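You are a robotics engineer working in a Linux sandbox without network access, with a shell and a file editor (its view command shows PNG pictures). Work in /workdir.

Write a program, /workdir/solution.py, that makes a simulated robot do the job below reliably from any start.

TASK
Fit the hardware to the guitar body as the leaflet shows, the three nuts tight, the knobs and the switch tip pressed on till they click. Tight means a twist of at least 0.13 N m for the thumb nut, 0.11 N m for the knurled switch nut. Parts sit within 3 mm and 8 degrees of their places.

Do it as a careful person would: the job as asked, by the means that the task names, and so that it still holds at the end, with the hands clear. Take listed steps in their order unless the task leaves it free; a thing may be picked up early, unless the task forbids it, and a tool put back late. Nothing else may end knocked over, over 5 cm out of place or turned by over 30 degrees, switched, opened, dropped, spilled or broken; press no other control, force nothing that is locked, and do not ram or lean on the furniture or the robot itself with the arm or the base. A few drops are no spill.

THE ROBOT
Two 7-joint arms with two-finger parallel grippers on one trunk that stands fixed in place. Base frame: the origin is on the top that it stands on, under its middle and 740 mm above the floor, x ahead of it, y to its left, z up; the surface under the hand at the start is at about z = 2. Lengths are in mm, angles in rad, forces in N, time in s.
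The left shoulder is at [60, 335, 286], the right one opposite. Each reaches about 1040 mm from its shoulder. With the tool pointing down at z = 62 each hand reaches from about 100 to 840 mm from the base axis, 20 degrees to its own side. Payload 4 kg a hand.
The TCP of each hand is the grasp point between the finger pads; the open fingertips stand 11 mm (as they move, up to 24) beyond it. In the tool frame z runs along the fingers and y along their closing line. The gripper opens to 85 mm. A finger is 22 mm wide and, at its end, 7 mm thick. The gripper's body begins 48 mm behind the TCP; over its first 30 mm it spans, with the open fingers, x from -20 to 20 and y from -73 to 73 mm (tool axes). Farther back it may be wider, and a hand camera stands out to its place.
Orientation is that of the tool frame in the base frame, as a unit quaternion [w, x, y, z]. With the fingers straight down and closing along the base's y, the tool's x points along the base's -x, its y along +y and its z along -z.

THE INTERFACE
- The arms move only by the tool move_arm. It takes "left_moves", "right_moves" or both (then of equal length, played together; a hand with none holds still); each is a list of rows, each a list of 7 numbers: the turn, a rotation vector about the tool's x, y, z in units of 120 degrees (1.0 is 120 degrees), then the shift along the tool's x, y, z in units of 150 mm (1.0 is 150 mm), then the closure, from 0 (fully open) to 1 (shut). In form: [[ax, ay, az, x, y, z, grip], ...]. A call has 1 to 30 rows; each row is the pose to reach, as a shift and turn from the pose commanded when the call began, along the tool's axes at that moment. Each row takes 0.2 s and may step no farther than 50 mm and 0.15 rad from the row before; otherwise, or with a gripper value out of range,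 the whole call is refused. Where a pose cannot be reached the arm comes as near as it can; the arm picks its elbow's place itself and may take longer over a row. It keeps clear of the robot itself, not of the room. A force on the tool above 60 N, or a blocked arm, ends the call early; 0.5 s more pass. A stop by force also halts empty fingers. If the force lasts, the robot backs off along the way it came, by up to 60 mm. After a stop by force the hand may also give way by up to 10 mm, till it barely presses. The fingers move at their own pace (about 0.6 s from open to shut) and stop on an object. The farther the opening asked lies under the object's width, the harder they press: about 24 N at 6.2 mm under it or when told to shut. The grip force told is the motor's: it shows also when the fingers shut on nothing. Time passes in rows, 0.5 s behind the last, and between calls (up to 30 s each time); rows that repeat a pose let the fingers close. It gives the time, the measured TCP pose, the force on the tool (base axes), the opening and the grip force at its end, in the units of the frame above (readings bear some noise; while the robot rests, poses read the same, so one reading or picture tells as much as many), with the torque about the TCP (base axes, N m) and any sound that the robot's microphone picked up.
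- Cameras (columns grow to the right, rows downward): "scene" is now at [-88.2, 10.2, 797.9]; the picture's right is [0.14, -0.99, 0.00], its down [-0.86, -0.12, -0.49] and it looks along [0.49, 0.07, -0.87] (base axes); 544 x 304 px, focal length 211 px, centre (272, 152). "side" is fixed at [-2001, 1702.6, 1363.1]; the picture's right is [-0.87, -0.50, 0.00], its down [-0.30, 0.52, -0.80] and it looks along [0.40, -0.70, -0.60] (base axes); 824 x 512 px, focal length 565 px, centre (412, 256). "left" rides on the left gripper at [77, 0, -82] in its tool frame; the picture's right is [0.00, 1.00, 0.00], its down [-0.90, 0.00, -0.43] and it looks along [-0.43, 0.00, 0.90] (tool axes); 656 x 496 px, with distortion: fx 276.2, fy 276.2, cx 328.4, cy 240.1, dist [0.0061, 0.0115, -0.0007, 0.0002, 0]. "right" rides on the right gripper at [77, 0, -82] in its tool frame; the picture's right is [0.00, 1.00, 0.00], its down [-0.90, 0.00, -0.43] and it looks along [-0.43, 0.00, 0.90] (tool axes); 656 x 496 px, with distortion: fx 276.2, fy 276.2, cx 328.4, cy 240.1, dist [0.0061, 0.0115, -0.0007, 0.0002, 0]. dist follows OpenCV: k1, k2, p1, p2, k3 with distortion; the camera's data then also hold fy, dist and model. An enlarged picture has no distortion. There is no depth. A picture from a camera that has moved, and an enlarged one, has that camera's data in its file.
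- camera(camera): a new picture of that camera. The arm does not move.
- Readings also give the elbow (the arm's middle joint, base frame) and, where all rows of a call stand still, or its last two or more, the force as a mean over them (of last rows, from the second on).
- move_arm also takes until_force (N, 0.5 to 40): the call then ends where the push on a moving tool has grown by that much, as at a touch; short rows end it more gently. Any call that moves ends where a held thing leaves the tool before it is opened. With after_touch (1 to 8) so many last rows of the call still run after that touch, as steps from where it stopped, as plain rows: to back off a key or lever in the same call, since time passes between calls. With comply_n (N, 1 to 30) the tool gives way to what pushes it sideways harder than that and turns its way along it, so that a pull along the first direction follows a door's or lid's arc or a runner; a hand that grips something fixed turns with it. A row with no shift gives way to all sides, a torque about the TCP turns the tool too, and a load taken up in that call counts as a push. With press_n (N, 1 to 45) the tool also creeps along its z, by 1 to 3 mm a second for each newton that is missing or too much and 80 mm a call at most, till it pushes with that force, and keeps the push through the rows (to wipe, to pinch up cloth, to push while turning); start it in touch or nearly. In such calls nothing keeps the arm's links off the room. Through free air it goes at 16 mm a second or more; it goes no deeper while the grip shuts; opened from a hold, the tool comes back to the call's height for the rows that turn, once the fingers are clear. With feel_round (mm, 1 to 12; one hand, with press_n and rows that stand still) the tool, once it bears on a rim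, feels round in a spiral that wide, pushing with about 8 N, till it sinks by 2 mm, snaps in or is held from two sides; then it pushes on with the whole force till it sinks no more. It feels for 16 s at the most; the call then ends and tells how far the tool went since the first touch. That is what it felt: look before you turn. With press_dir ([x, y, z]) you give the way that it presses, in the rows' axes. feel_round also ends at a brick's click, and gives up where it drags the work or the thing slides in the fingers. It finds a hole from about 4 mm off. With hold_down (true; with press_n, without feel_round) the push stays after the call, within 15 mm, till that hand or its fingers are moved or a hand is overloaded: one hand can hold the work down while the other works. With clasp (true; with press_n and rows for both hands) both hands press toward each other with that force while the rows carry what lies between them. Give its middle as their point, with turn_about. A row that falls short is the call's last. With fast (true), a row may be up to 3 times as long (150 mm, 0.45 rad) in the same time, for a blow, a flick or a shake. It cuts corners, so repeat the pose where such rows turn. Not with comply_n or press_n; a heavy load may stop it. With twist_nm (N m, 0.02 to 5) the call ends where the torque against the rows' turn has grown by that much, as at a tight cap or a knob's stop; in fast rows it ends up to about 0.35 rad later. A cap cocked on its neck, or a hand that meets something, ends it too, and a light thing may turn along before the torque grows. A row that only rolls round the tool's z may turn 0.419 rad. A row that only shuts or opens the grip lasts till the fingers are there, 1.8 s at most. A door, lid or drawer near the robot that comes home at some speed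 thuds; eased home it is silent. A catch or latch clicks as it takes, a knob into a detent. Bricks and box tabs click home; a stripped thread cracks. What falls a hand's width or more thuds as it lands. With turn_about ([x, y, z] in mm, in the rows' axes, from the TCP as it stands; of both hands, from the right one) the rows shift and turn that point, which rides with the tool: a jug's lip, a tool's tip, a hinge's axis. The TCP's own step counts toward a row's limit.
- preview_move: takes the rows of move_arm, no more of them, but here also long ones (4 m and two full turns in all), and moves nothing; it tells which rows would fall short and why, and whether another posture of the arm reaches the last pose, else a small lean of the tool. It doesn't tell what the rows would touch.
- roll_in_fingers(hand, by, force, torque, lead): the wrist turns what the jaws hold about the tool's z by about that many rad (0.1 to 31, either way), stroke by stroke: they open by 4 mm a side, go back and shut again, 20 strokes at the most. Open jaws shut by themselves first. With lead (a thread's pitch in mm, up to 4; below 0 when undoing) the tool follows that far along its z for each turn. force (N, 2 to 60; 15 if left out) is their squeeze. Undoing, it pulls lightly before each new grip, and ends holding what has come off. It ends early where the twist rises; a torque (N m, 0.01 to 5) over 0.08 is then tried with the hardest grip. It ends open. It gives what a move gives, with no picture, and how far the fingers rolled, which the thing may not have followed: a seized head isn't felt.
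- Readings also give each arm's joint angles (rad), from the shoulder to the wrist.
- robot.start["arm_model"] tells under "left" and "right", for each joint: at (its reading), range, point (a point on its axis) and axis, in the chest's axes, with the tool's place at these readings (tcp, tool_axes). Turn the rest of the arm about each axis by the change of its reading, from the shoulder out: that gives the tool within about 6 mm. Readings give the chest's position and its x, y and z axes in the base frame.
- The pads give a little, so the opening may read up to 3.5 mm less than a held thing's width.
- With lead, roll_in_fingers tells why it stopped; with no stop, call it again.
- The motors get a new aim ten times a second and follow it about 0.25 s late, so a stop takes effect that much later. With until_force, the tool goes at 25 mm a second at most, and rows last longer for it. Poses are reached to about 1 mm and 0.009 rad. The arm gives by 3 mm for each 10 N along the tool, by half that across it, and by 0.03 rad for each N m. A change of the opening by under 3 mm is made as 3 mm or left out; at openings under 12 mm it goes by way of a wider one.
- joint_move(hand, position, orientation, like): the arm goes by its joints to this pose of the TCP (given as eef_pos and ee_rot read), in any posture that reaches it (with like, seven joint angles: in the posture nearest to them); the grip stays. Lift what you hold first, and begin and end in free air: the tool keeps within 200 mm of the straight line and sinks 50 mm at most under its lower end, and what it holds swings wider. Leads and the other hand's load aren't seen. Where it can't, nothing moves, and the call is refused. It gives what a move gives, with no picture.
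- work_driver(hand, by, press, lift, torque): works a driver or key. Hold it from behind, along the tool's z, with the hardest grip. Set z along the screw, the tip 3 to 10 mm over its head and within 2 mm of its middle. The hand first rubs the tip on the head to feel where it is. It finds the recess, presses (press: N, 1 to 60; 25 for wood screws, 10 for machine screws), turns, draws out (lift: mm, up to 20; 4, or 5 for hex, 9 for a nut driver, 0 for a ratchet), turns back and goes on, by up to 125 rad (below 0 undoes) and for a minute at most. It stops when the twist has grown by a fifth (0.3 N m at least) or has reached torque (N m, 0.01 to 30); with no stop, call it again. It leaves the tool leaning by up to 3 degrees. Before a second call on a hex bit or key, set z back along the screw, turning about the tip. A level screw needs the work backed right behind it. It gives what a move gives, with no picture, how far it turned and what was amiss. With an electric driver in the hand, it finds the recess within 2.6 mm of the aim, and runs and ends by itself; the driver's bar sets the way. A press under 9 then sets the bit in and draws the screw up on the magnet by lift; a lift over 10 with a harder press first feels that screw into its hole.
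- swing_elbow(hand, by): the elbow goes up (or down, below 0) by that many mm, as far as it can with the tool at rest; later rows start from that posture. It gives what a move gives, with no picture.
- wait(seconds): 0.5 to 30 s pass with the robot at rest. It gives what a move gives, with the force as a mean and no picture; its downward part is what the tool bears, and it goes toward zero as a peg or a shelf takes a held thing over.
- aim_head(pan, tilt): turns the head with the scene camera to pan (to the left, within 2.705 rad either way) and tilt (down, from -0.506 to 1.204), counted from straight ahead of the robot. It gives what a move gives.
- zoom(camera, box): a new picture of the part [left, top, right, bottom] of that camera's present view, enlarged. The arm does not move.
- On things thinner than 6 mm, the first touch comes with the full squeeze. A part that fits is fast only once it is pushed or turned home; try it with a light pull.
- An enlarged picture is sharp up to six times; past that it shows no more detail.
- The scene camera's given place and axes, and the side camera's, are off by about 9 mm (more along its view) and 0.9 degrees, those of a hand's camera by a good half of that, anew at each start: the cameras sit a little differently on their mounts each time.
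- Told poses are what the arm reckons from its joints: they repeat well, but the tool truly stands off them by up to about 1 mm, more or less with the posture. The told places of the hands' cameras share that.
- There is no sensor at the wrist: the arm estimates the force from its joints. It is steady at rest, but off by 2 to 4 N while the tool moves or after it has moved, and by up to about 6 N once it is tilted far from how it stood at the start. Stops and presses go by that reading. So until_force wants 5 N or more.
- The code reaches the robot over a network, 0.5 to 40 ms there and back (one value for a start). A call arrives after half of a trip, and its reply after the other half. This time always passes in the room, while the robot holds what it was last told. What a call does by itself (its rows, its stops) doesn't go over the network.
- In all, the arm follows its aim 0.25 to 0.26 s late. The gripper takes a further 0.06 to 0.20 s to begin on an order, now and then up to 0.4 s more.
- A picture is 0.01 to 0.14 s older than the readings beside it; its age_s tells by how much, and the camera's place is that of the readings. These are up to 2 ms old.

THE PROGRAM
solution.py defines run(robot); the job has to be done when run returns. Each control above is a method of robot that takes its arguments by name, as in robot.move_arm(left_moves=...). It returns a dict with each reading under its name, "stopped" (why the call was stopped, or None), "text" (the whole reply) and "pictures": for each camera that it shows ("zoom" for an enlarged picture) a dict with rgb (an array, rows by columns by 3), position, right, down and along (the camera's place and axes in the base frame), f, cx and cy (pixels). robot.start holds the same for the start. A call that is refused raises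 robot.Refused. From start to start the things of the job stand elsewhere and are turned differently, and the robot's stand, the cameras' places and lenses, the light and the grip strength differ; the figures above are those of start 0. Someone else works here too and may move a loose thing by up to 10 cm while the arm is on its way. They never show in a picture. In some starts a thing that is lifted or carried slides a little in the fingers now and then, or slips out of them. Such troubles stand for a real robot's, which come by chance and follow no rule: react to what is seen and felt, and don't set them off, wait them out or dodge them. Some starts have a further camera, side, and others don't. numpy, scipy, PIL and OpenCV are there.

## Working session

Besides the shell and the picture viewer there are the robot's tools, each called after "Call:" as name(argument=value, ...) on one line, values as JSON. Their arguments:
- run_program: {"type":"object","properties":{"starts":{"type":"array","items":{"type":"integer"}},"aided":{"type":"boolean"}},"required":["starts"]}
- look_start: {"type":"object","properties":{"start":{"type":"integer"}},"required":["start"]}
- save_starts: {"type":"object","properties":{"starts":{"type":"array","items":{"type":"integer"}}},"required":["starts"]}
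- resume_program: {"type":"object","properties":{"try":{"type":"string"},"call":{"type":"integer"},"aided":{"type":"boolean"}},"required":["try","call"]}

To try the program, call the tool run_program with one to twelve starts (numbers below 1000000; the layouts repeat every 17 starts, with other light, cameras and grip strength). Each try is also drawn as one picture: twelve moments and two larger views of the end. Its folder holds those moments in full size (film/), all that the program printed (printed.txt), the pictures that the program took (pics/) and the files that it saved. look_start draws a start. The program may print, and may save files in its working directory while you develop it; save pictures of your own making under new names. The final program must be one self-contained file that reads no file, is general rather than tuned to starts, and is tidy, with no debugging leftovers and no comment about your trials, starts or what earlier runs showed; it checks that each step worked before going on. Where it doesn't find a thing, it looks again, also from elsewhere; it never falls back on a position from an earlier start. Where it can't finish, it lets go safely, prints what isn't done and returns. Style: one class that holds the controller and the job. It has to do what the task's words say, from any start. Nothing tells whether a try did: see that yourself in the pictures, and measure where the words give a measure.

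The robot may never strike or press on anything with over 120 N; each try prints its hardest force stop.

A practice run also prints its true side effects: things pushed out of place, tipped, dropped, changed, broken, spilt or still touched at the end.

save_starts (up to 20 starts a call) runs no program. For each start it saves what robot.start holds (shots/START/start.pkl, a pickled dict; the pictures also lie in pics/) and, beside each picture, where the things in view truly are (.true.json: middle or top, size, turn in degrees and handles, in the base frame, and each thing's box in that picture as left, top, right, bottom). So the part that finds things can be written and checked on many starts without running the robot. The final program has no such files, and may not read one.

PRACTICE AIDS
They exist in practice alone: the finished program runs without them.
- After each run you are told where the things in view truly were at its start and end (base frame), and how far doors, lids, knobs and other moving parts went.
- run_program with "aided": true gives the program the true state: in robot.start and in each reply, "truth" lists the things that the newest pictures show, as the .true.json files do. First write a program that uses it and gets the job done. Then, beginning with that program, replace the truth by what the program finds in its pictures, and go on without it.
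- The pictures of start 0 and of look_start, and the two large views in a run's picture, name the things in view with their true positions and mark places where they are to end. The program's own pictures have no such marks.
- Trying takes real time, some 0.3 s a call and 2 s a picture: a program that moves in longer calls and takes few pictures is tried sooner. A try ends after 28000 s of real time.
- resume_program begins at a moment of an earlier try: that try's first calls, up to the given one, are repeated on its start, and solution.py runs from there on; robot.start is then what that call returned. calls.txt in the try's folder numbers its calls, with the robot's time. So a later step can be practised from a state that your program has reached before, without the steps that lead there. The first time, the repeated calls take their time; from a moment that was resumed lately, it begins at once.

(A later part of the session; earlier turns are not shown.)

```bash
cd /workdir/dev; cat src/28_edges.py src/29a_colours.py src/29b_pose.py
```

```text
def project(view, points):
    """The pixels of points in a view, and the pixels per mm there."""
    seen = within(view.eye, points)
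    scale = view.focal / np.maximum(seen[..., 2], 1.0)
    return seen[..., :2] * scale[..., None] + view.centre, scale


def on_level(view, pixels, height):
    """The points at a height that a view shows at these pixels."""
    pixels = np.asarray(pixels, float)
    rays = np.concatenate([(pixels - view.centre) / view.focal, np.ones(pixels.shape[:-1] + (1,))], -1)
    rays = rays @ view.eye[:3, :3].T
    return view.eye[:3, 3] + rays * (height - view.eye[2, 3]) / np.minimum(rays[..., 2:], -0.02)


def tones(rgb):
    """Brightness, redness and yellowness on a scale on which shade is a mere offset."""
    levels = np.arange(256, dtype=np.float32)
    red, green, blue = np.moveaxis(0.65 * np.log((levels + 14) / (310 - levels))[rgb], -1, 0)
    return cv2.GaussianBlur(np.dstack([(red + green + blue) / 3, red - green, green - blue]), (0, 0), 0.9)


def view_of(shot):
    """A picture with its camera's data, prepared for measuring."""
    axes = Rotation.from_matrix(np.c_[shot["right"], shot["down"], shot["along"]]).as_matrix()
    shades = tones(shot["rgb"])
    return SimpleNamespace(rgb=shot["rgb"], tones=shades, soft=cv2.GaussianBlur(shades, (0, 0), 2), focal=shot["f"],
                           centre=np.array([shot["cx"], shot["cy"]]) - 0.5, eye=frame(axes, shot["position"]))


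def sample(image, pixels):
    pixels = np.asarray(pixels, np.float32)
    values = cv2.remap(image, pixels.reshape(len(pixels), -1, 2), None, cv2.INTER_LINEAR,
                       borderMode=cv2.BORDER_REPLICATE)
    return values.reshape(pixels.shape[:-1] + image.shape[2:])


def trace(view, pose, edges):
    """The edges of a posed thing in a view: points, pixels, normals, pixels per mm and lengths in mm."""
    points, steps = edges(view, pose)
    points = carry(pose, points)
    pixels, scale = project(view, points)
    along = project(view, points + steps @ pose[:3, :3].T)[0] - pixels
    keep = ((pixels > 3) & (pixels < np.array(view.rgb.shape[1::-1]) - 4)).all(1)
    along, scale = along[keep], scale[keep]
    return points[keep], pixels[keep], unit(along)[:, ::-1] * [1, -1], scale, np.linalg.norm(along, axis=1) / scale


def nearest_edges(view, pixels, normals, reach):
    """How far along each normal the likeliest edge lies, and how clear it is, from 0 to 1."""
    stride = max(0.5, reach.max() / 12)
    offsets = np.arange(-np.ceil(1.5 * reach.max() / stride) - 2, np.ceil(1.5 * reach.max() / stride) + 3) * stride
    image = view.tones if stride < 1.5 else view.soft
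    line = pixels[:, None] + offsets[:, None] * normals[:, None]
    aside = 1.5 * max(1.0, stride) * normals[:, None, ::-1] * [1, -1]
    left, middle, right = (sample(image, line + side * aside) for side in (-1, 0, 1))
    profile = (left + middle + right) / 3
    across = np.linalg.norm(profile[:, 2:] - profile[:, :-2], axis=2) / (2 * stride)
    lengthwise = np.linalg.norm(right - left, axis=2)[:, 1:-1] / (3 * max(1.0, stride))
    clear = across ** 2 / (across ** 2 + (2.5 * lengthwise) ** 2 + FAINT_EDGE ** 2)
    peak = (across[:, 1:-1] >= across[:, 2:]) & (across[:, 1:-1] > across[:, :-2])
    merit = peak * (clear * across ** 0.4)[:, 1:-1] * np.exp(-0.5 * (offsets[2:-2] / (0.7 * reach[:, None])) ** 2)
    rows, best = np.arange(len(pixels)), merit.argmax(1) + 1
    before, top, after = (across[rows, best + step] for step in (-1, 0, 1))
    fine = np.clip(0.5 * (before - after) / np.minimum(before - 2 * top + after, -1e-9), -0.5, 0.5)
    return offsets[1:-1][best] + fine * stride, clear[rows, best] * (merit.max(1) > 0)


def edge_support(views, pose, edges, tolerance=0.3):
    """The length of a posed thing's edges that the views bear out, and their whole length, per view."""
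    found = whole = 0.0
    for view in views:
        _, pixels, normals, scale, length = trace(view, pose, edges)
        if len(pixels):
            slack = np.hypot(tolerance * scale, 0.5)
            miss, clear = nearest_edges(view, pixels, normals, 1.5 * slack)
            found += length @ (clear * np.exp(-0.5 * (miss / slack) ** 2))
            whole += length.sum()
    return found / max(len(views), 1), whole / max(len(views), 1)


def fit(views, pose, edges, pivot, spread, reaches):
    """Moves a pose till the thing's edges lie on those in the views.

    The spread tells how far it may shift along and turn about the base axes through the pivot;
    the edges are sought within each of the reaches in turn.
    """
    moved, stiffness = np.zeros(6), np.diag(1 / np.asarray(spread, float) ** 2)
    for reach in reaches:
        centre, rows = carry(pose, pivot), []
        for view in views:
            points, pixels, normals, scale, length = trace(view, pose, edges)
            if len(pixels):
                miss, clear = nearest_edges(view, pixels, normals, np.maximum(reach * scale, 1.2))
                slope = np.c_[normals, -(normals * (pixels - view.centre)).sum(1) / view.focal] @ view.eye[:3, :3].T
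                noise = np.hypot(0.35 * reach, 0.3 / scale)
                rows.append((np.c_[slope, np.cross(points - centre, slope)] / noise[:, None],
                             miss / scale / noise, clear * length / 4))
        if not rows:
            break
        slopes, misses, weights = joined(rows)
        step = np.zeros(6)
        for width in (3.0, 1.5, 1.0):
            weighted = slopes.T * weights / (1 + ((misses - slopes @ step) / width) ** 2)
            step = np.linalg.solve(weighted @ slopes + stiffness, weighted @ misses - stiffness @ moved)
        moved += step
        pose = frame(turn(step[3:]), centre + step[:3]) @ shifted(pose, -centre)
    return pose


def edge_maps(view, slack):
    """For eight directions, how clear an edge lies within some pixels of each cell, and the cells' size."""
    size = max(1.0, slack / 1.5)
    image = cv2.resize(view.tones, None, fx=1 / np.sqrt(size), fy=1 / np.sqrt(size), interpolation=cv2.INTER_AREA)
    dx, dy = (cv2.Sobel(image, -1, *order) / (8 * np.sqrt(size)) for order in ((1, 0), (0, 1)))
    xx, xy, yy = (cv2.blur((one * other).sum(2), (3, 3)) for one, other in ((dx, dx), (dx, dy), (dy, dy)))
    maps = []
    for angle in np.arange(8) * np.pi / 8:
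        across = xx * np.cos(angle) ** 2 + xy * np.sin(2 * angle) + yy * np.sin(angle) ** 2
        clear = across / (across + 4 * np.abs(xx + yy - across) + (2 * FAINT_EDGE) ** 2)
        clear = cv2.dilate(clear, cv2.getStructuringElement(cv2.MORPH_ELLIPSE, (2 * int(slack / np.sqrt(size) / 2) + 1,) * 2))
        clear = cv2.resize(clear, None, fx=1 / np.sqrt(size), fy=1 / np.sqrt(size), interpolation=cv2.INTER_AREA)
        maps.append(cv2.GaussianBlur(clear, (0, 0), 0.7))
    return np.array(maps, np.float32), size


def search(views, poses, shifts, edges, pivot, tolerance):
    """Gives each pose the shift at which it matches the views' edges best; the best come first."""
    merit = np.zeros((len(poses), len(shifts)), np.float32)
    centre = np.mean([carry(pose, pivot) for pose in poses], 0)
    for view in views:
        origin, scale = project(view, centre)
        maps, size = edge_maps(view, tolerance * scale)
        moves = np.rint((project(view, centre + shifts)[0] - origin) / size).astype(int)
        border = np.abs(moves).max() + 2
        maps = np.pad(maps - 0.22, ((0, 0), (border, border), (border, border)))
        moves = (moves @ [1, maps.shape[2]]).astype(np.int32)
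        for row, pose in enumerate(poses):
            _, pixels, normals, _, length = trace(view, pose, edges)
            column, line = ((pixels + 0.5) / size + border).astype(int).T
            layer = np.rint(np.arctan2(normals[:, 1], normals[:, 0]) / np.pi * 8).astype(int) % 8
            cells = np.ravel_multi_index((layer, line, column), maps.shape).astype(np.int32)
            merit[row] += length.astype(np.float32) @ maps.take(cells[:, None] + moves)
    return shifted(np.asarray(poses), shifts[merit.argmax(1)])[np.argsort(-merit.max(1))]


def disc(radius):
    return cv2.getStructuringElement(cv2.MORPH_ELLIPSE, (2 * int(radius) + 1,) * 2)


def colours(view):
    """How far each pixel is of each colour, judged against the wood in the view."""
    light, red, yellow = np.moveaxis(view.tones, -1, 0)
    levels = cv2.GaussianBlur(view.rgb + np.float32(5), (0, 0), 0.9)
    warmth = np.log(levels[..., 0] / levels[..., 1])
    wooden = (red > 0.08) & (yellow > 0.12) & (yellow < 2.6 * red) & (light > -0.8)
    wood, warm = np.array([0.1, 0.25, 0.33]), 0.15
    if wooden.mean() > 0.03:
        wooden &= yellow > np.percentile(yellow[wooden], 85) - 0.15
        wood, warm = np.median(view.tones[wooden], 0), np.percentile(warmth[wooden], 35)
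    teal, dark, grey = ramp(-red, 0.2, 0.4), ramp(wood[0] - light, 0.7, 1.1), ramp(warm - warmth, 0.035, 0.085)
    return {"teal": teal,
            "dark": dark * ramp(-red, -0.75 * wood[1], -0.45 * wood[1]),
            "pale": grey * (1 - dark) * (1 - teal),
            "gold": ramp(np.hypot(yellow - wood[2], np.maximum(red - wood[1], 0)), 0.14, 0.32) * (yellow > wood[2]),
            "brown": ramp(warmth - warm, 0.025, 0.06),
            "paper": grey * ramp(light - wood[0], -0.35, -0.1)}


def islands(view, scale):
    """The pixels on sharp edges, and those of the small things that they enclose; scale is in pixels per mm."""
    slope = np.sqrt(sum((cv2.Sobel(view.tones, -1, *order) ** 2).sum(2) for order in ((1, 0), (0, 1)))) / 8
    sharp = cv2.dilate((slope > 0.03).astype(np.uint8), disc(1))
    _, labels, boxes, _ = cv2.connectedComponentsWithStats(1 - sharp, connectivity=4)
    enclosed = np.hypot(boxes[:, 2], boxes[:, 3]) < 115 * scale
    enclosed[np.r_[labels[0], labels[-1], labels[:, 0], labels[:, -1]]] = False
    enclosed[0] = True
    return sharp, cv2.morphologyEx(enclosed[labels].astype(np.float32), cv2.MORPH_OPEN, disc(4.5 * scale + 1))


def cells(points, size=1):
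    """The rows and columns at these points in a map of the bench with cells of that size."""
    index = np.rint((np.asarray(points)[..., :2] - MAP_CORNER) / size).astype(int)
    return tuple(np.clip(index[..., axis], 0, MAP_EXTENT[axis] // size - 1) for axis in (0, 1))


def map_places():
    """The points on the bench under the cells of a colour map."""
    axes = [corner + MAP_CELL * np.arange(count) for corner, count in zip(MAP_CORNER, MAP_SHAPE)]
    return grid(*axes, [0]).reshape(*MAP_SHAPE, 3)


def area(corners, size=1):
    """The cells of a map that lie within a polygon."""
    mask = np.zeros(np.array(MAP_EXTENT) // size, np.uint8)
    polygon = np.rint(16 * (np.asarray(corners)[:, 1::-1] - MAP_CORNER[::-1]) / size).astype(np.int32)
    return cv2.fillPoly(mask, [polygon], 1, shift=4) > 0


def covered(points, margin):
    """The cells of a colour map that lie within a margin of some points."""
    mask = np.zeros(MAP_SHAPE, bool)
    mask[cells(points, MAP_CELL)] = True
    return grown(mask, margin / MAP_CELL)


def grown(mask, radius):
    return cv2.distanceTransform((~mask).astype(np.uint8), cv2.DIST_L2, 3) <= radius


def chart(views, levels):
    """Maps of the bench from above at these levels: one for each colour, and one of sharp edges."""
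    places = map_places() + np.asarray(levels)[..., None] * UP
    maps, total = {}, np.full(MAP_SHAPE, 1e-3, np.float32)
    for view in views:
        size = np.array(view.rgb.shape[1::-1])
        rows, columns = cells(on_level(view, grid([0, size[0]], [0, size[1]]), 0.0), MAP_CELL)
        window = np.s_[rows.min():rows.max() + 1, columns.min():columns.max() + 1]
        pixels, _ = project(view, places[window])
        steep = -unit(places[window] - view.eye[:3, 3])[..., 2]
        weight = ramp(np.minimum(pixels, size - pixels).min(-1), 2, 30) * steep ** 6
        layers = colours(view)
        layers["sharp"], island = islands(view, view.focal / view.eye[2, 3])
        layers["foreign"] = np.max([layers[name] for name in ("teal", "dark", "pale")], 0)
        for name, layer in layers.items():
            layer = (layer * island if name in PART_COLOURS else layer).astype(np.float32)
            maps.setdefault(name, np.zeros(MAP_SHAPE, np.float32))[window] += weight * sample(layer, pixels)
        total[window] += weight
    return {"seen": total > 0.01, **{name: layer / total for name, layer in maps.items()}}


def best_match(layer, footprint, yaws, margin, allowed):
    """Where a footprint of points stands out most on a map from its margin: the contrast and the pose."""
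    half = int((np.linalg.norm(footprint[:, :2], axis=1).max() + margin) / MAP_CELL) + 2
    left, top, width, height = cv2.boundingRect(allowed.astype(np.uint8))
    window = np.s_[max(top - half, 0):top + height + half, max(left - half, 0):left + width + half]
    best = (0.0, None)
    for yaw in yaws if allowed.any() else ():
        inner = np.zeros((2 * half + 1,) * 2, np.uint8)
        inner[tuple(np.rint(footprint[:, :2] @ turn(yaw * UP)[:2, :2].T / MAP_CELL).astype(int).T + half)] = 1
        inner = cv2.morphologyEx(inner, cv2.MORPH_CLOSE, disc(1))
        outer = cv2.dilate(inner, disc(margin / MAP_CELL)) - cv2.dilate(inner, disc(1))
        contrast = cv2.filter2D(layer[window], -1, inner / inner.sum() - outer / outer.sum()) * allowed[window]
        _, value, _, (column, row) = cv2.minMaxLoc(contrast)
        if value > best[0]:
            place = MAP_CORNER + MAP_CELL * np.array([row + window[0].start, column + window[1].start])
            best = (value, frame(turn(yaw * UP), [*place, 0]))
    return best


def part_edges(kind):
    return lambda view, pose: edges_seen(kind.solid, within(pose, view.eye[:3, 3]))


def part_sketch(kind, tolerance):
    """Like part_edges, but rougher and remembered from one search to the next."""
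    def edges(view, pose):
        key = tuple(np.rint(9 * unit(within(pose, view.eye[:3, 3]) - kind.middle)))
        if key not in kind.sketches:
            points, steps = edges_seen(kind.solid, 180 * unit(np.array(key)) + kind.middle, tolerance / 2)
            kind.sketches[key] = points[::2], 2 * steps[::2]
        return kind.sketches[key]
    return edges


def attitudes(kind):
    """The ways in which a part may stand, lean or lie."""
    if kind.round:
        angles = [(yaw, tilt, 0) for tilt in range(0, 181, 15)
                  for yaw in np.linspace(0, 360, max(1, round(24 * np.sin(np.radians(tilt)))), endpoint=False)]
    else:
        leans = [(0, 0, 180), (14, 0, 360), (28, 0, 360), (0, 22, 360), (15, 22, 360), (-15, 22, 360)]
        if kind is not PICKUP_RING:
            leans += [(0, 90, 360), (14, 90, 360), (-14, 90, 360), (0, 180, 180), (14, 180, 360)]
        angles = [(yaw, pitch, roll) for pitch, roll, span in leans for yaw in range(0, span, 6)]
    return Rotation.from_euler("ZXY", angles, degrees=True).as_matrix()


def judge(views, kind, pose):
    """A sighting of a part at a pose: how well the views bear it out."""
    found, whole = edge_support(views, pose, part_edges(kind))
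    return SimpleNamespace(kind=kind, pose=pose, merit=found - 0.3 * whole, share=found / (whole + 1e-6))


def likeliest(sightings):
    return max(sightings, key=lambda sighting: sighting.merit)


def refit(views, kind, pose, spread, reaches):
    return judge(views, kind, fit(views, pose, part_edges(kind), kind.middle, spread, reaches))


def find_pose(views, kind, point, floors, doubt):
    """The sighting of a part that rests on one of the floors within the doubt of a point."""
    tolerance = 0.6 + kind.size.max() / 45
    axes = attitudes(kind)
    origins = np.c_[(point - axes @ kind.middle)[:, :2], -(axes[:, 2] @ kind.skin.T).min(1)]
    shifts = grid(*[np.arange(-doubt, doubt + 0.1, tolerance)] * 2, [0])
    reaches, sightings = [1.4 * tolerance, 0.8 * tolerance, 0.5 * tolerance, 0.4], []
    for floor in floors:
        poses = search(views, frame(axes, origins + floor * UP), shifts, part_sketch(kind, tolerance), kind.middle,
                       tolerance)
        unlike = [pose for pose in poses[3:40] if pose[:3, 2] @ poses[0][:3, 2] < 0.5]
        sightings += [refit(views, kind, pose, [5, 5, 3, 0.2, 0.2, 0.2], reaches) for pose in [*poses[:3], *unlike[:2]]]
    return likeliest(sightings)


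def find_in_fingers(view, kind, pose, downs):
    """The sighting of a held part in the tool frame; it can only have slid and turned in the plane of the pads.

    One picture tells little of its distance, so that is chosen to agree with a slide along the given ways down.
    """
    reaches, middle = [1.5, 0.9, 0.5, 0.3, 0.25], carry(pose, kind.middle)
    unmoved = refit([view], kind, pose, [0.6, 0.2, 1.2, 0.01, 0.03, 0.006], reaches)
    ray = unit((middle - view.eye[:3, 3]) * [1, 0, 1])
    angle, depth = grid(np.radians(np.arange(-24, 25, 4)), np.arange(-4, 13, 2.5)).T
    poses = frame(turn(angle[:, None] * [0, 1, 0]), middle + depth[:, None] * ray) @ shifted(pose, -middle)
    shifts = np.arange(-12, 12.1, 0.6)[:, None] * np.cross(ray, [0, 1, 0])
    slid = likeliest([refit([view], kind, guess, [2, 0.2, 4, 0.01, 0.1, 0.006], reaches)
                      for guess in search([view], poses, shifts, part_edges(kind), kind.middle, 0.6)[:4]])
    seen = slid if slid.share > unmoved.share + 0.08 else unmoved
    moved = carry(seen.pose, kind.middle) - middle
    slide = 2 * max(0, np.linalg.norm(np.cross(moved, ray)) - 0.8)
    weights = np.linalg.solve(0.2 * np.eye(3) + slide ** 2 * downs.T @ downs / len(downs), ray)
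    seen.pose = shifted(seen.pose, -ray * (weights @ moved) / (weights @ ray + 0.45))
    return seen


def colour_shares(views, kind, pose):
    """How much of a part's picture is of each colour."""
    shares = []
    for view in views:
        mask = np.zeros(view.rgb.shape[:2], np.uint8)
        pixels, scale = project(view, carry(pose, kind.skin))
        columns, rows = np.clip(np.rint(pixels), 0, np.array(mask.shape[::-1]) - 1).astype(int).T
        mask[rows, columns] = 1
        mask = cv2.morphologyEx(mask, cv2.MORPH_CLOSE, disc(kind.cell * scale.mean() + 1)) > 0
        layers = colours(view)
        shares.append([layers[name][mask].mean() for name in PART_COLOURS])
    return dict(zip(PART_COLOURS, np.mean(shares, 0)))


def body_edges(done, centre, radius):
    """The edges of the sockets and of the fitted parts within a radius of a point of the body."""
    parts = [(step.kind.solid, step.home) for step in done]
    near = [(solid, place) for solid, place in SOCKETS + parts if np.hypot(*(place[:2, 3] - centre[:2])) < radius + 45]
    known = {}

    def edges(view, pose):
        if id(view) not in known:
            eye, pieces = within(pose, view.eye[:3, 3]), []
            for solid, place in near:
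                points, steps = edges_seen(solid, within(place, eye))
                points = carry(place, points)
                keep = (points[:, 2] > -0.1) & (np.hypot(*(points - centre)[:, :2].T) < radius)
                for other, home in near:
                    if home is not place:
                        keep[keep] &= ~hidden(other, within(home, points[keep]), within(home, eye))
                pieces.append((points[keep], steps[keep]))
            known[id(view)] = joined(pieces)
        return known[id(view)]
    return edges


def board_edges(view, pose):
    return edges_seen(BOARD, within(pose, view.eye[:3, 3]))


def outline_points(corners):
    """Points 2 mm apart that fill an outline."""
    points = grid(*(np.arange(low, high, 2.0) for low, high in zip(corners.min(0)[:2], corners.max(0)[:2])), [0])
    return points[area(corners + [400, 0, 0])[cells(points + [400, 0, 0])]]


def rests(kind, width, grips):
    """The best way to set a part down from each grip: its cost, and the tool's pose over the origin of a floor.

    Upright is best, even from a lean; else the part is laid on its side, a step toward standing it up.
    With a finger under it, a part has to stand on the whole edge of its underside, or it tumbles off the pad.
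    """
    wristward = unit(-grips[:, :3, 2] * (1 - (not kind.round) * np.abs(grips[:, 2:3, 1]) * [0, 1, 0]))
    flank = unit(wristward * [1, 1 if kind.round else 0, 0])
    points = np.vstack([finger_points(width, 1), hand_points(width + 2 * RELEASE_GAP)])
    spare = np.where(points[:, 2] < -30, HAND_ROOM, FINGER_ROOM) + 0.3
    costs, poses = [], []
    lengthwise = 0 if kind.round else 0.45 * unit(wristward * [1, 1, 0])[:, 1] ** 2
    for up, stage, limit in ((UP, 0, kind.lean + lengthwise), (flank, 9, 0.15), (-UP, 18, 0.15)):
        toward = swing(np.broadcast_to(up, wristward.shape), wristward)
        for share in (0, 0.5, 0.75, 1):
            lean = np.minimum(share * limit, np.linalg.norm(toward, axis=1))
            upward = (turn(unit(toward) * lean[:, None]) @ np.asarray(up)[..., None])[..., 0]
            parts = frame(turn(swing(upward, UP)))
            tools = parts @ grips
            lowest = (parts[:, 2, :3] @ kind.hull.T).min(1)
            drop = np.maximum(0, lowest - (tools[:, 2, :3] @ points.T - spare).min(1) - tools[:, 2, 3])
            cost = stage + 2 * (lean / limit) ** 2 + (0.3 + 4 * np.abs(tools[:, 2, 1])) * drop + tilt_of(tools) ** 2
            costs.append(np.where(drop < 2 + 12 * kind.lean, cost, np.inf))
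            poses.append(shifted(tools, (drop - lowest)[:, None] * UP))
    best = np.argmin(costs, 0), np.arange(len(grips))
    return np.array(costs)[best], np.array(poses)[best]
```

```bash
cd /workdir/dev; cat src/30_init.py src/40_arm.py src/50_views.py
```

```text
class GuitarFitter:
    """The controller of the two arms and the job that they do.

    A step that goes wrong raises RuntimeError, and is then begun again from what the cameras show.
    """

    def __init__(self, robot):
        self.robot = robot
        self.state = robot.start
        self.random = np.random.default_rng(0)
        chest = np.array(robot.start["chest position"])
        axes = {hand: np.array(robot.start["arm_model"][hand]["point"]) for hand in HANDS}
        self.shoulder = {hand: chest + [*axes[hand][0, :2], axes[hand][1, 2]] for hand in HANDS}
        self.bias = {hand: np.zeros(3) for hand in HANDS}
        self.aim = {hand: self.reading(hand) for hand in HANDS}
        self.mount = dict.fromkeys(HANDS, CAMERA_MOUNT)
        self.closure = dict.fromkeys(HANDS, 0.0)
        self.held = dict.fromkeys(HANDS)
        self.parked = dict.fromkeys(HANDS, False)
        self.unreached = {hand: [] for hand in HANDS}

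        self.places = map_places()
        self.body = self.leaflet = self.last_seen = self.placed = None
        self.boards, self.loose, self.done, self.unsure, self.bumps = [], [], [], [], []
        self.work_area = self.marked = np.zeros(MAP_SHAPE, bool)
        self.clutter = np.select([self.places[..., 0] > 720, self.places[..., 0] > 450], [2000, 280], 120)
        self.setbacks, self.detours, self.clicked = 0, 0, False
        self.draw_heights()

    # ------------------------------------------------------------------ arms

    def reading(self, hand):
        """The pose of the tool, as last read."""
        w, x, y, z = self.state[hand + "_ee_rot"]
        rotation = Rotation.from_quat([x, y, z, w]).as_matrix()
        return frame(rotation, np.array(self.state[hand + "_eef_pos"]) + self.bias[hand])

    def opening(self, hand):
        return self.state[hand + "_grip_width"]

    def rows(self, hand, poses, turns=rotvec):
        """The argument by which the robot is told a series of poses."""
        steps = np.linalg.inv(self.aim[hand]) @ np.array(poses)
        rows = np.c_[turns(steps) / np.radians(120), steps[:, :3, 3] / 150, np.full(len(steps), self.closure[hand])]
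        return {hand + "_moves": rows.tolist()}

    def play(self, hand, poses, opening=None, **options):
        """Runs the tool through the poses; tells whether nothing stopped it."""
        if opening is not None:
            self.closure[hand] = float(np.clip(1 - opening / FULL_OPENING, 0, 1))
        for first in range(0, len(poses), 30):
            chunk = poses[first:first + 30]
            self.state = self.robot.move_arm(**self.rows(hand, chunk), **options)
            self.aim[hand] = self.reading(hand) if self.state["stopped"] else chunk[-1]
            self.clicked |= "snap" in self.state.get("heard", "")
            self.check_hold(hand)
            if self.state["stopped"]:
                return False
        return True

    def check_hold(self, hand):
        part = self.held[hand]
        if part and self.opening(hand) < max(part.width - 5, 1):
            self.last_seen = self.reading(hand)[:3, 3]
            self.let_go(hand, part.width + 2 * RELEASE_GAP)
            raise RuntimeError("it slipped out of the fingers")

    def line(self, hand, goal, opening=None, step=20.0, rest=0, **options):
        """Moves the tool straight to a pose and lets it rest there for some rows."""
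        poses = self.steps([self.aim[hand], goal], step) + [goal] * rest
        return self.play(hand, poses, opening, **options)

    def set_fingers(self, hand, opening):
        self.play(hand, [self.aim[hand]] * 2, opening)

    def settle(self, hand):
        """Lets the arm come to rest in free air, where its pose equals its aim."""
        self.state = self.robot.wait(seconds=1.2)
        self.aim[hand] = self.reading(hand)

    @staticmethod
    def steps(corners, step, angle=0.13):
        """Poses along straight lines through the corners, short enough for rows."""
        poses = []
        for start, goal in zip(corners, corners[1:]):
            shift = goal[:3, 3] - start[:3, 3]
            spin = rotvec(goal[:3, :3] @ start[:3, :3].T)
            count = int(np.ceil(max(np.linalg.norm(shift) / step, np.linalg.norm(spin) / angle, 1e-3)))
            share = np.arange(1, count + 1)[:, None] / count
            poses += list(frame(turn(share * spin) @ start[:3, :3], start[:3, 3] + share * shift))
        return poses

    def wrist(self, hand, poses):
        """The wrist's place, counted from the shoulder."""
        return poses[..., :3, 3] - WRIST_TO_TCP * poses[..., :3, 2] - self.shoulder[hand]

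    def posture(self, hand, poses):
        """With the elbow up: the wrist's distance from the shoulder, and the angle at which the upper arm rises."""
        wrist = self.wrist(hand, poses)
        span = np.linalg.norm(wrist, axis=-1)
        cosine = (UPPER_ARM ** 2 + span ** 2 - FOREARM ** 2) / (2 * UPPER_ARM * span)
        return span, np.arcsin(wrist[..., 2] / span) + np.arccos(np.clip(cosine, -1, 1))

    def strain(self, hand, poses):
        """How awkward tool poses are for an arm, more so near any that it failed to reach; inf if out of reach."""
        wrist, (span, rise) = self.wrist(hand, poses), self.posture(hand, poses)
        outward = unit(wrist * [1, 1, 0])
        forearm = unit(wrist - UPPER_ARM * (np.cos(rise)[..., None] * outward + np.sin(rise)[..., None] * UP))
        side = np.cross(UP, outward)
        along, aside, under = (np.sum(poses[..., :3, 2] * axis, -1)
                               for axis in (forearm, side, np.cross(side, forearm)))
        bend = np.arccos(np.clip(along, -1, 1))
        twist = np.arctan(aside / np.where(np.abs(under) < 1e-6, 1e-6, under))
        hinge = np.cos(twist)[..., None] * side - np.sin(twist)[..., None] * np.cross(side, forearm)
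        roll = np.abs(np.arctan2(np.sum(poses[..., :3, 0] * hinge, -1), -np.sum(poses[..., :3, 1] * hinge, -1)))
        bearing = np.abs(np.arctan2(wrist[..., 1], wrist[..., 0]))
        cost = (np.maximum(0, 330 - span) / 50) ** 2 + (np.maximum(0, span - 640) / 50) ** 2
        cost += 0.1 * roll + (np.maximum(0, roll - 2.2) / 0.5) ** 2 + (np.maximum(0, bend - 1.6) / 0.3) ** 2
        cost += twist ** 2 + (np.maximum(0, 0.4 - bend) / 0.25) ** 2 + (np.maximum(0, bearing - 1.5) / 0.4) ** 2
        cost += (np.maximum(0, rise - 1.3) / 0.15) ** 2
        for pose in self.unreached[hand][-8:]:
            near = np.linalg.norm(wrist - self.wrist(hand, pose), axis=-1) < 90
            cost += near * (3 + 4 * (poses[..., :3, 0] @ pose[:3, 0] > 0.7))
        feasible = (span > REACH[0]) & (span < REACH[1]) & (rise < STEEPEST_ARM) & (bend < 1.95) & (roll < 3.0)
        return np.where(feasible & (bearing < 2.2), cost, np.inf)

    def polar(self, hand, pose):
        """A pose as bearing and radius of the wrist, height of the TCP, lean and roll."""
        wrist = self.wrist(hand, pose)
        bearing = np.arctan2(wrist[1], wrist[0])
        axes = turn(-bearing * UP) @ pose[:3, :3]
        lean = swing(-UP, axes[:, 2])
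        across = turn(-lean) @ axes[:, 0]
        return np.array([bearing, np.hypot(*wrist[:2]), pose[2, 3], *lean[:2], np.arctan2(across[1], across[0])])

    def from_polar(self, hand, polar):
        """The reverse of polar; the tool leans about its TCP where the wrist would be out of reach."""
        bearing, radius, height, *lean, roll = polar
        axes = turn(bearing * UP) @ turn([*lean, 0]) @ turn(roll * UP) @ TOOL_DOWN
        outward = np.array([np.cos(bearing), np.sin(bearing), 0])
        place = self.shoulder[hand] + radius * outward + WRIST_TO_TCP * axes[:, 2]
        extra = np.array(sorted(np.arange(-0.6, 0.61, 0.02), key=abs))
        poses = frame(turn(extra[:, None] * np.cross(UP, outward)) @ axes, [*place[:2], height])
        span, rise = self.posture(hand, poses)
        return poses[np.argmin(np.abs(span - np.clip(span, REACH[0] - 4, REACH[1] + 4))
                               + 100 * np.maximum(0, rise - STEEPEST_ARM - 0.02))]

    def routes(self, hand, goal):
        """Ways to a pose, the shortest first: straight if it is near, else up, round the shoulder and down."""
        start, end = self.polar(hand, self.aim[hand]), self.polar(hand, goal)
        wound = self.state[hand + "_joint angles"][6] * (-1 if hand == "left" else 1)
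        start[5] = wound + wrap(start[5] - wound)
        if np.abs((end - start) / [0.3, 120, 150, 0.3, 0.3, 1]).max() < 1:
            yield [goal]
        for radius, level in product((np.inf, 450), (0, 130, 170, 220, 280, 350)):
            corners = np.array([start, start, end, end])
            corners[1:3, 1:3] = np.clip(corners[1:3, 1:3], [0, level], [radius, np.inf])
            yield [self.from_polar(hand, a + (b - a) * share) for a, b in zip(corners, corners[1:])
                   for share in np.linspace(0, 1, 1 + int(np.ceil(np.abs((b - a) / ROUTE_STEP).max())))[1:]] + [goal]

    def shortfall(self, hand, poses):
        """By how much a route fails to keep its distance from things; toward its ends it may come nearer."""
        path = np.array([self.aim[hand], *self.steps([self.aim[hand]] + poses, 10.0)])
        room = self.headroom(hand, path)
        needed = np.minimum(*(room[tip] - 1 + 0.3 * np.linalg.norm(path[:, :3, 3] - path[tip, :3, 3], axis=1)
                              for tip in (0, -1)))
        return (np.minimum(needed, ROUTE_ROOM) - room).max()

    def route(self, hand, goal):
        """Rows along the first way to a pose that is clear, or else along the clearest."""
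        tried = []
        for corners in self.routes(hand, goal):
            poses = self.steps([self.aim[hand]] + corners, 40.0)
            tried.append((self.shortfall(hand, poses), poses))
            if tried[-1][0] <= 0:
                break
        return min(tried, key=lambda pair: pair[0])[1]

    def passable(self, hand, poses):
        """Tells whether a route meets nothing, and asks the robot whether the arm can follow it."""
        some = poses[::-int(np.ceil(len(poses) / 30))][::-1]
        return (self.shortfall(hand, poses) < ROUTE_ROOM + 5
                and "fall short" not in self.robot.preview_move(**self.rows(hand, some, winding))["text"])

    def swivel(self, hand):
        """How far the elbow has wandered from its place above the forearm."""
        return abs(self.state[hand + "_joint angles"][2])

    def arrived(self, hand, goal):
        miss = np.linalg.inv(goal) @ self.reading(hand)
        return np.linalg.norm(miss[:3, 3]) < 3 and np.linalg.norm(rotvec(miss)) < 0.025

    def fly(self, hand, goal, opening=None):
        """Tries to take the tool through free air to a pose, with the other hand out of the way."""
        other = HANDS[1 - HANDS.index(hand)]
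        if not self.parked[other]:
            self.park(other)
        poses = self.route(hand, goal)
        if (self.swivel(hand) > 1 and len(poses) > 6 and not self.held[hand]) or not self.passable(hand, poses):
            self.unwind(hand, np.clip(self.polar(hand, goal)[0], -PARKING_BEARING, PARKING_BEARING))
            self.parked[hand], poses = False, self.route(hand, goal)
            if not self.passable(hand, poses):
                self.unreached[hand].append(goal)
                return False
        self.parked[hand] = False
        for _ in range(2):
            self.follow(hand, poses + [goal] * 4, opening)
            if self.arrived(hand, goal):
                return True
            self.settle(hand)
            poses = self.route(hand, goal)
        self.unreached[hand].append(goal)
        return False

    def follow(self, hand, poses, opening=None):
        if not self.play(hand, poses, opening):
            self.bumps.append(carry(self.aim[hand], finger_points(self.opening(hand), 0)))
            self.line(hand, shifted(self.aim[hand], 40 * UP))
            self.draw_heights()
            raise RuntimeError("the hand met something on its way")

    def travel(self, hand, goal, opening=None):
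        if not self.fly(hand, goal, opening):
            raise RuntimeError("the arm cannot get there")

    def unwind(self, hand, bearing):
        """Takes the hand high up at a bearing from its shoulder, and the arm into its plain posture."""
        pose = self.from_polar(hand, [bearing, 460, 340, 0, 0, 0])
        self.follow(hand, self.route(hand, pose) + [pose] * 3)
        if self.swivel(hand) > 0.35 or not self.arrived(hand, pose):
            x, y, z, w = Rotation.from_matrix(pose[:3, :3]).as_quat()
            with suppress(self.robot.Refused):
                self.robot.joint_move(hand=hand, position=pose[:3, 3].tolist(), orientation=[w, x, y, z],
                                      like=[-bearing if hand == "left" else bearing, 0.38, 0, 1.25, 0, 1.5, 0])
            self.settle(hand)
            self.check_hold(hand)

    def park(self, hand):
        """Takes a hand out to its own side, clear of the other one."""
        self.unwind(hand, PARKING_BEARING if hand == "left" else -PARKING_BEARING)
        self.parked[hand] = True

    # ------------------------------------------------------------- obstacles

    def draw_heights(self, without=None):
        """Draws the height maps of all things but one: a tight one for the fingers, a wide one for the rest."""
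        heights = np.kron(self.clutter.astype(np.float32), np.ones((MAP_CELL, MAP_CELL), np.float32))
        for centre in (*self.shoulder.values(), HEAD_POLE):
            cv2.circle(heights, tuple(int(index) for index in cells(centre)[::-1]), 60, 330, -1)
        for board in self.boards:
            top = area(carry(board, BOARD_CORNERS))
            heights[top] = np.maximum(heights[top], BOARD_SIZE[2])
        things = [carry(part.pose, part.kind.skin) for part in self.loose if part is not without] + self.bumps
        if self.body is not None:
            heights[area(carry(self.body, BODY_OUTLINE * 1.01))] = self.body[2, 3]
            things += [carry(self.body @ step.home, step.kind.skin) for step in self.done]
            things += [carry(self.body @ place, solid.rims[0]) for solid, place in SOCKETS]
        for points in things:
            np.maximum.at(heights, cells(points), points[:, 2].astype(np.float32))
        self.tight, self.wide = (cv2.dilate(heights, np.ones((side, side), np.uint8)) for side in (3, 17))

    @staticmethod
    def height_over(heights, poses, points):
        """The least height of some points of the tool over a height map, for each of its poses."""
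        room = np.empty(len(poses))
        for first in range(0, len(poses), 500):
            chunk = poses[first:first + 500].astype(np.float32)
            placed = np.swapaxes(chunk[:, :3, :3] @ points.T.astype(np.float32) + chunk[:, :3, 3:], 1, 2)
            room[first:first + 500] = (placed[..., 2] - heights[cells(placed)]).min(1)
        return room

    def clearance(self, poses, width, gap):
        """By how much the hand could sink from these poses, its fingers a gap from a part of that width."""
        return np.minimum(self.height_over(self.tight, poses, finger_points(width, gap)) - FINGER_ROOM,
                          self.height_over(self.wide, poses, hand_points(width + 2 * gap)) - HAND_ROOM)

    def headroom(self, hand, poses):
        """The height by which the hand and what it holds clear all things, with room to the sides."""
        part = self.held[hand]
        points = [finger_points(self.opening(hand), 0), hand_points(self.opening(hand))]
        points += [within(part.grip, part.kind.skin[::12])] if part else [finger_points(20, 0)]
        return self.height_over(self.wide, poses, np.vstack(points))

    # --------------------------------------------------------------- cameras

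    def picture(self, hand, box):
        """An enlarged picture of a box in a hand camera's view; the arm is at rest in free air."""
        view = view_of(self.robot.zoom(camera=hand, box=[float(edge) for edge in box])["pictures"]["zoom"])
        self.aim[hand] = view.tool = view.eye @ np.linalg.inv(CAMERA_MOUNT)
        self.bias[hand] = view.tool[:3, 3] - self.state[hand + "_eef_pos"]
        view.eye, view.hand, view.opening = view.tool @ self.mount[hand], hand, self.opening(hand)
        return view

    def look(self, hand, point, radius):
        """A picture from where the hand stands, just wide enough for a ball round the point."""
        lens = self.robot.start["pictures"][hand]
        height, width = lens["rgb"].shape[:2]
        x, y, depth = within(self.reading(hand) @ self.mount[hand], point)
        half = np.clip(lens["f"] * radius * np.sqrt(x * x + y * y + depth * depth) / depth ** 2,
                       height / 12, height / 2.1) * np.array([width / height, 1])
        middle = np.clip(lens["f"] * np.array([x, y]) / depth + [lens["cx"], lens["cy"]], half, [width, height] - half)
        return self.picture(hand, [*(middle - half), *(middle + half)])

    def calibrate(self, hand):
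        """Finds how a camera sits on its hand, from its pictures of the finger pads."""
        def edges(view, _):
            return pad_edges(view.opening)

        side, fits = 1 if hand == "left" else -1, []
        for bearing, lean in ((0.2, -0.5), (0.7, -0.3), (-0.5, -0.1)):
            self.travel(hand, self.from_polar(hand, [side * bearing, 400, 330, 0, lean, 0]), FULL_OPENING)
            views = [self.picture(hand, box) for box in PAD_BOXES[:-1]]
            self.play(hand, [self.aim[hand]] * 8, 30)
            views.append(self.picture(hand, PAD_BOXES[-1]))
            for view in views:
                view.eye = CAMERA_MOUNT
            across = np.arange(-13, 13.1, 0.7)
            poses = search(views, frame(origin=np.arange(-15, 15.1, 1.5)[:, None] * CAMERA_MOUNT[:3, 2]),
                           grid(across, across, [0]) @ CAMERA_MOUNT[:3, :3].T, edges, np.zeros(3), 1.0)
            for pose in poses[:2]:
                pose = fit(views, pose, edges, np.zeros(3), [9, 9, 9, 0.012, 0.012, 0.012],
                           [1.5, 1, 0.7, 0.5, 0.35, 0.25, 0.2, 0.15])
                fits.append((np.divide(*edge_support(views, pose, edges, 0.15)), pose))
            share, pose = max(fits, key=lambda pair: pair[0])
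            if share > 0.62:
                break
        self.mount[hand] = np.linalg.inv(pose) @ CAMERA_MOUNT
        self.set_fingers(hand, FULL_OPENING)

    def viewpoint(self, hand, point, distance, wish, taken):
        """The cost and the pose of the tool for seeing a point from near a direction, and from none taken before."""
        outward = unit((point - self.shoulder[hand]) * [1, 1, 0])
        roll, lean, sway = grid(np.arange(18) * np.pi / 9, np.arange(-0.6, 0.91, 0.15), [-0.3, 0, 0.3]).T
        tilt = -lean[:, None] * np.cross(UP, outward) + sway[:, None] * outward
        axes = np.array([self.aim[hand][:3, :3], *(turn(tilt) @ turn(roll[:, None] * UP) @ TOOL_DOWN)])
        lines = unit(SIGHT_LINES[:3] if self.held[hand] else SIGHT_LINES)
        attitude, line, spare = grid(range(len(axes)), range(len(lines)), [0, 50, 120]).astype(int).T
        effort = np.linalg.norm(rotvec(axes @ axes[0].T), axis=1)[attitude]
        directions = -(axes[attitude] @ lines[line, :, None])[..., 0]
        eyes = point + (distance + spare)[:, None] * directions
        poses = frame(axes[attitude], eyes - axes[attitude] @ CAMERA_MOUNT[:3, 3])
        cost = self.strain(hand, poses) + 8 * angle_between(directions, unit(wish)) ** 2 + spare / 50
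        cost += tilt_of(poses) ** 2 + (1.5 if self.held[hand] else 0.5) * effort
        cost += 0.3 * self.setbacks * self.random.random(len(axes))[attitude]
        for direction in taken:
            cost += 40 * np.maximum(0, 0.55 - angle_between(directions, direction)) ** 2
        order = np.argsort(cost)[:np.isfinite(cost).sum()]
        for first in range(0, len(order), 300):
            some = order[first:first + 300]
            sight = point + 12 * UP + np.arange(30, distance, 10)[:, None, None] * directions[some]
            some = some[(sight[..., 2] > self.wide[cells(sight)]).all(0) | (first > 2000)]
            some = some[self.headroom(hand, poses[some]) > 18]
            if len(some):
                return cost[some[0]], poses[some[0]]
        return np.inf, None

    def views_of(self, point, radius, distance, wishes, hands=HANDS):
        """Pictures of a ball round the point, one from near each direction, by the hand that is better placed."""
        if len(hands) > 1:
            hands = sorted(hands, key=lambda hand: self.viewpoint(hand, point, distance, np.mean(wishes, 0), [])[0]
                           + 0.7 * self.parked[hand])
        views, taken = [], []
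        for hand, _ in product(hands, range(len(wishes) + 2)):
            pose = self.viewpoint(hand, point, distance, wishes[len(views)], taken)[1]
            if pose is not None:
                taken.append(unit((pose @ CAMERA_MOUNT)[:3, 3] - point))
                if self.fly(hand, pose, None if self.held[hand] else FULL_OPENING):
                    views.append(self.look(hand, point, radius))
            if len(views) == len(wishes):
                break
        return views

    def stereo(self, point, radius, hands=HANDS):
        """Two close-ups of a ball round the point."""
        aside = self.aim[hands[0]][:3, 1] if self.held[hands[0]] else np.array([0.0, 1.0, 0.0])
        views = self.views_of(point, radius, 185, [UP + 0.3 * aside, UP - 0.3 * aside], hands)
        if len(views) < 2:
            raise RuntimeError("no hand can look at the place")
        return views
```

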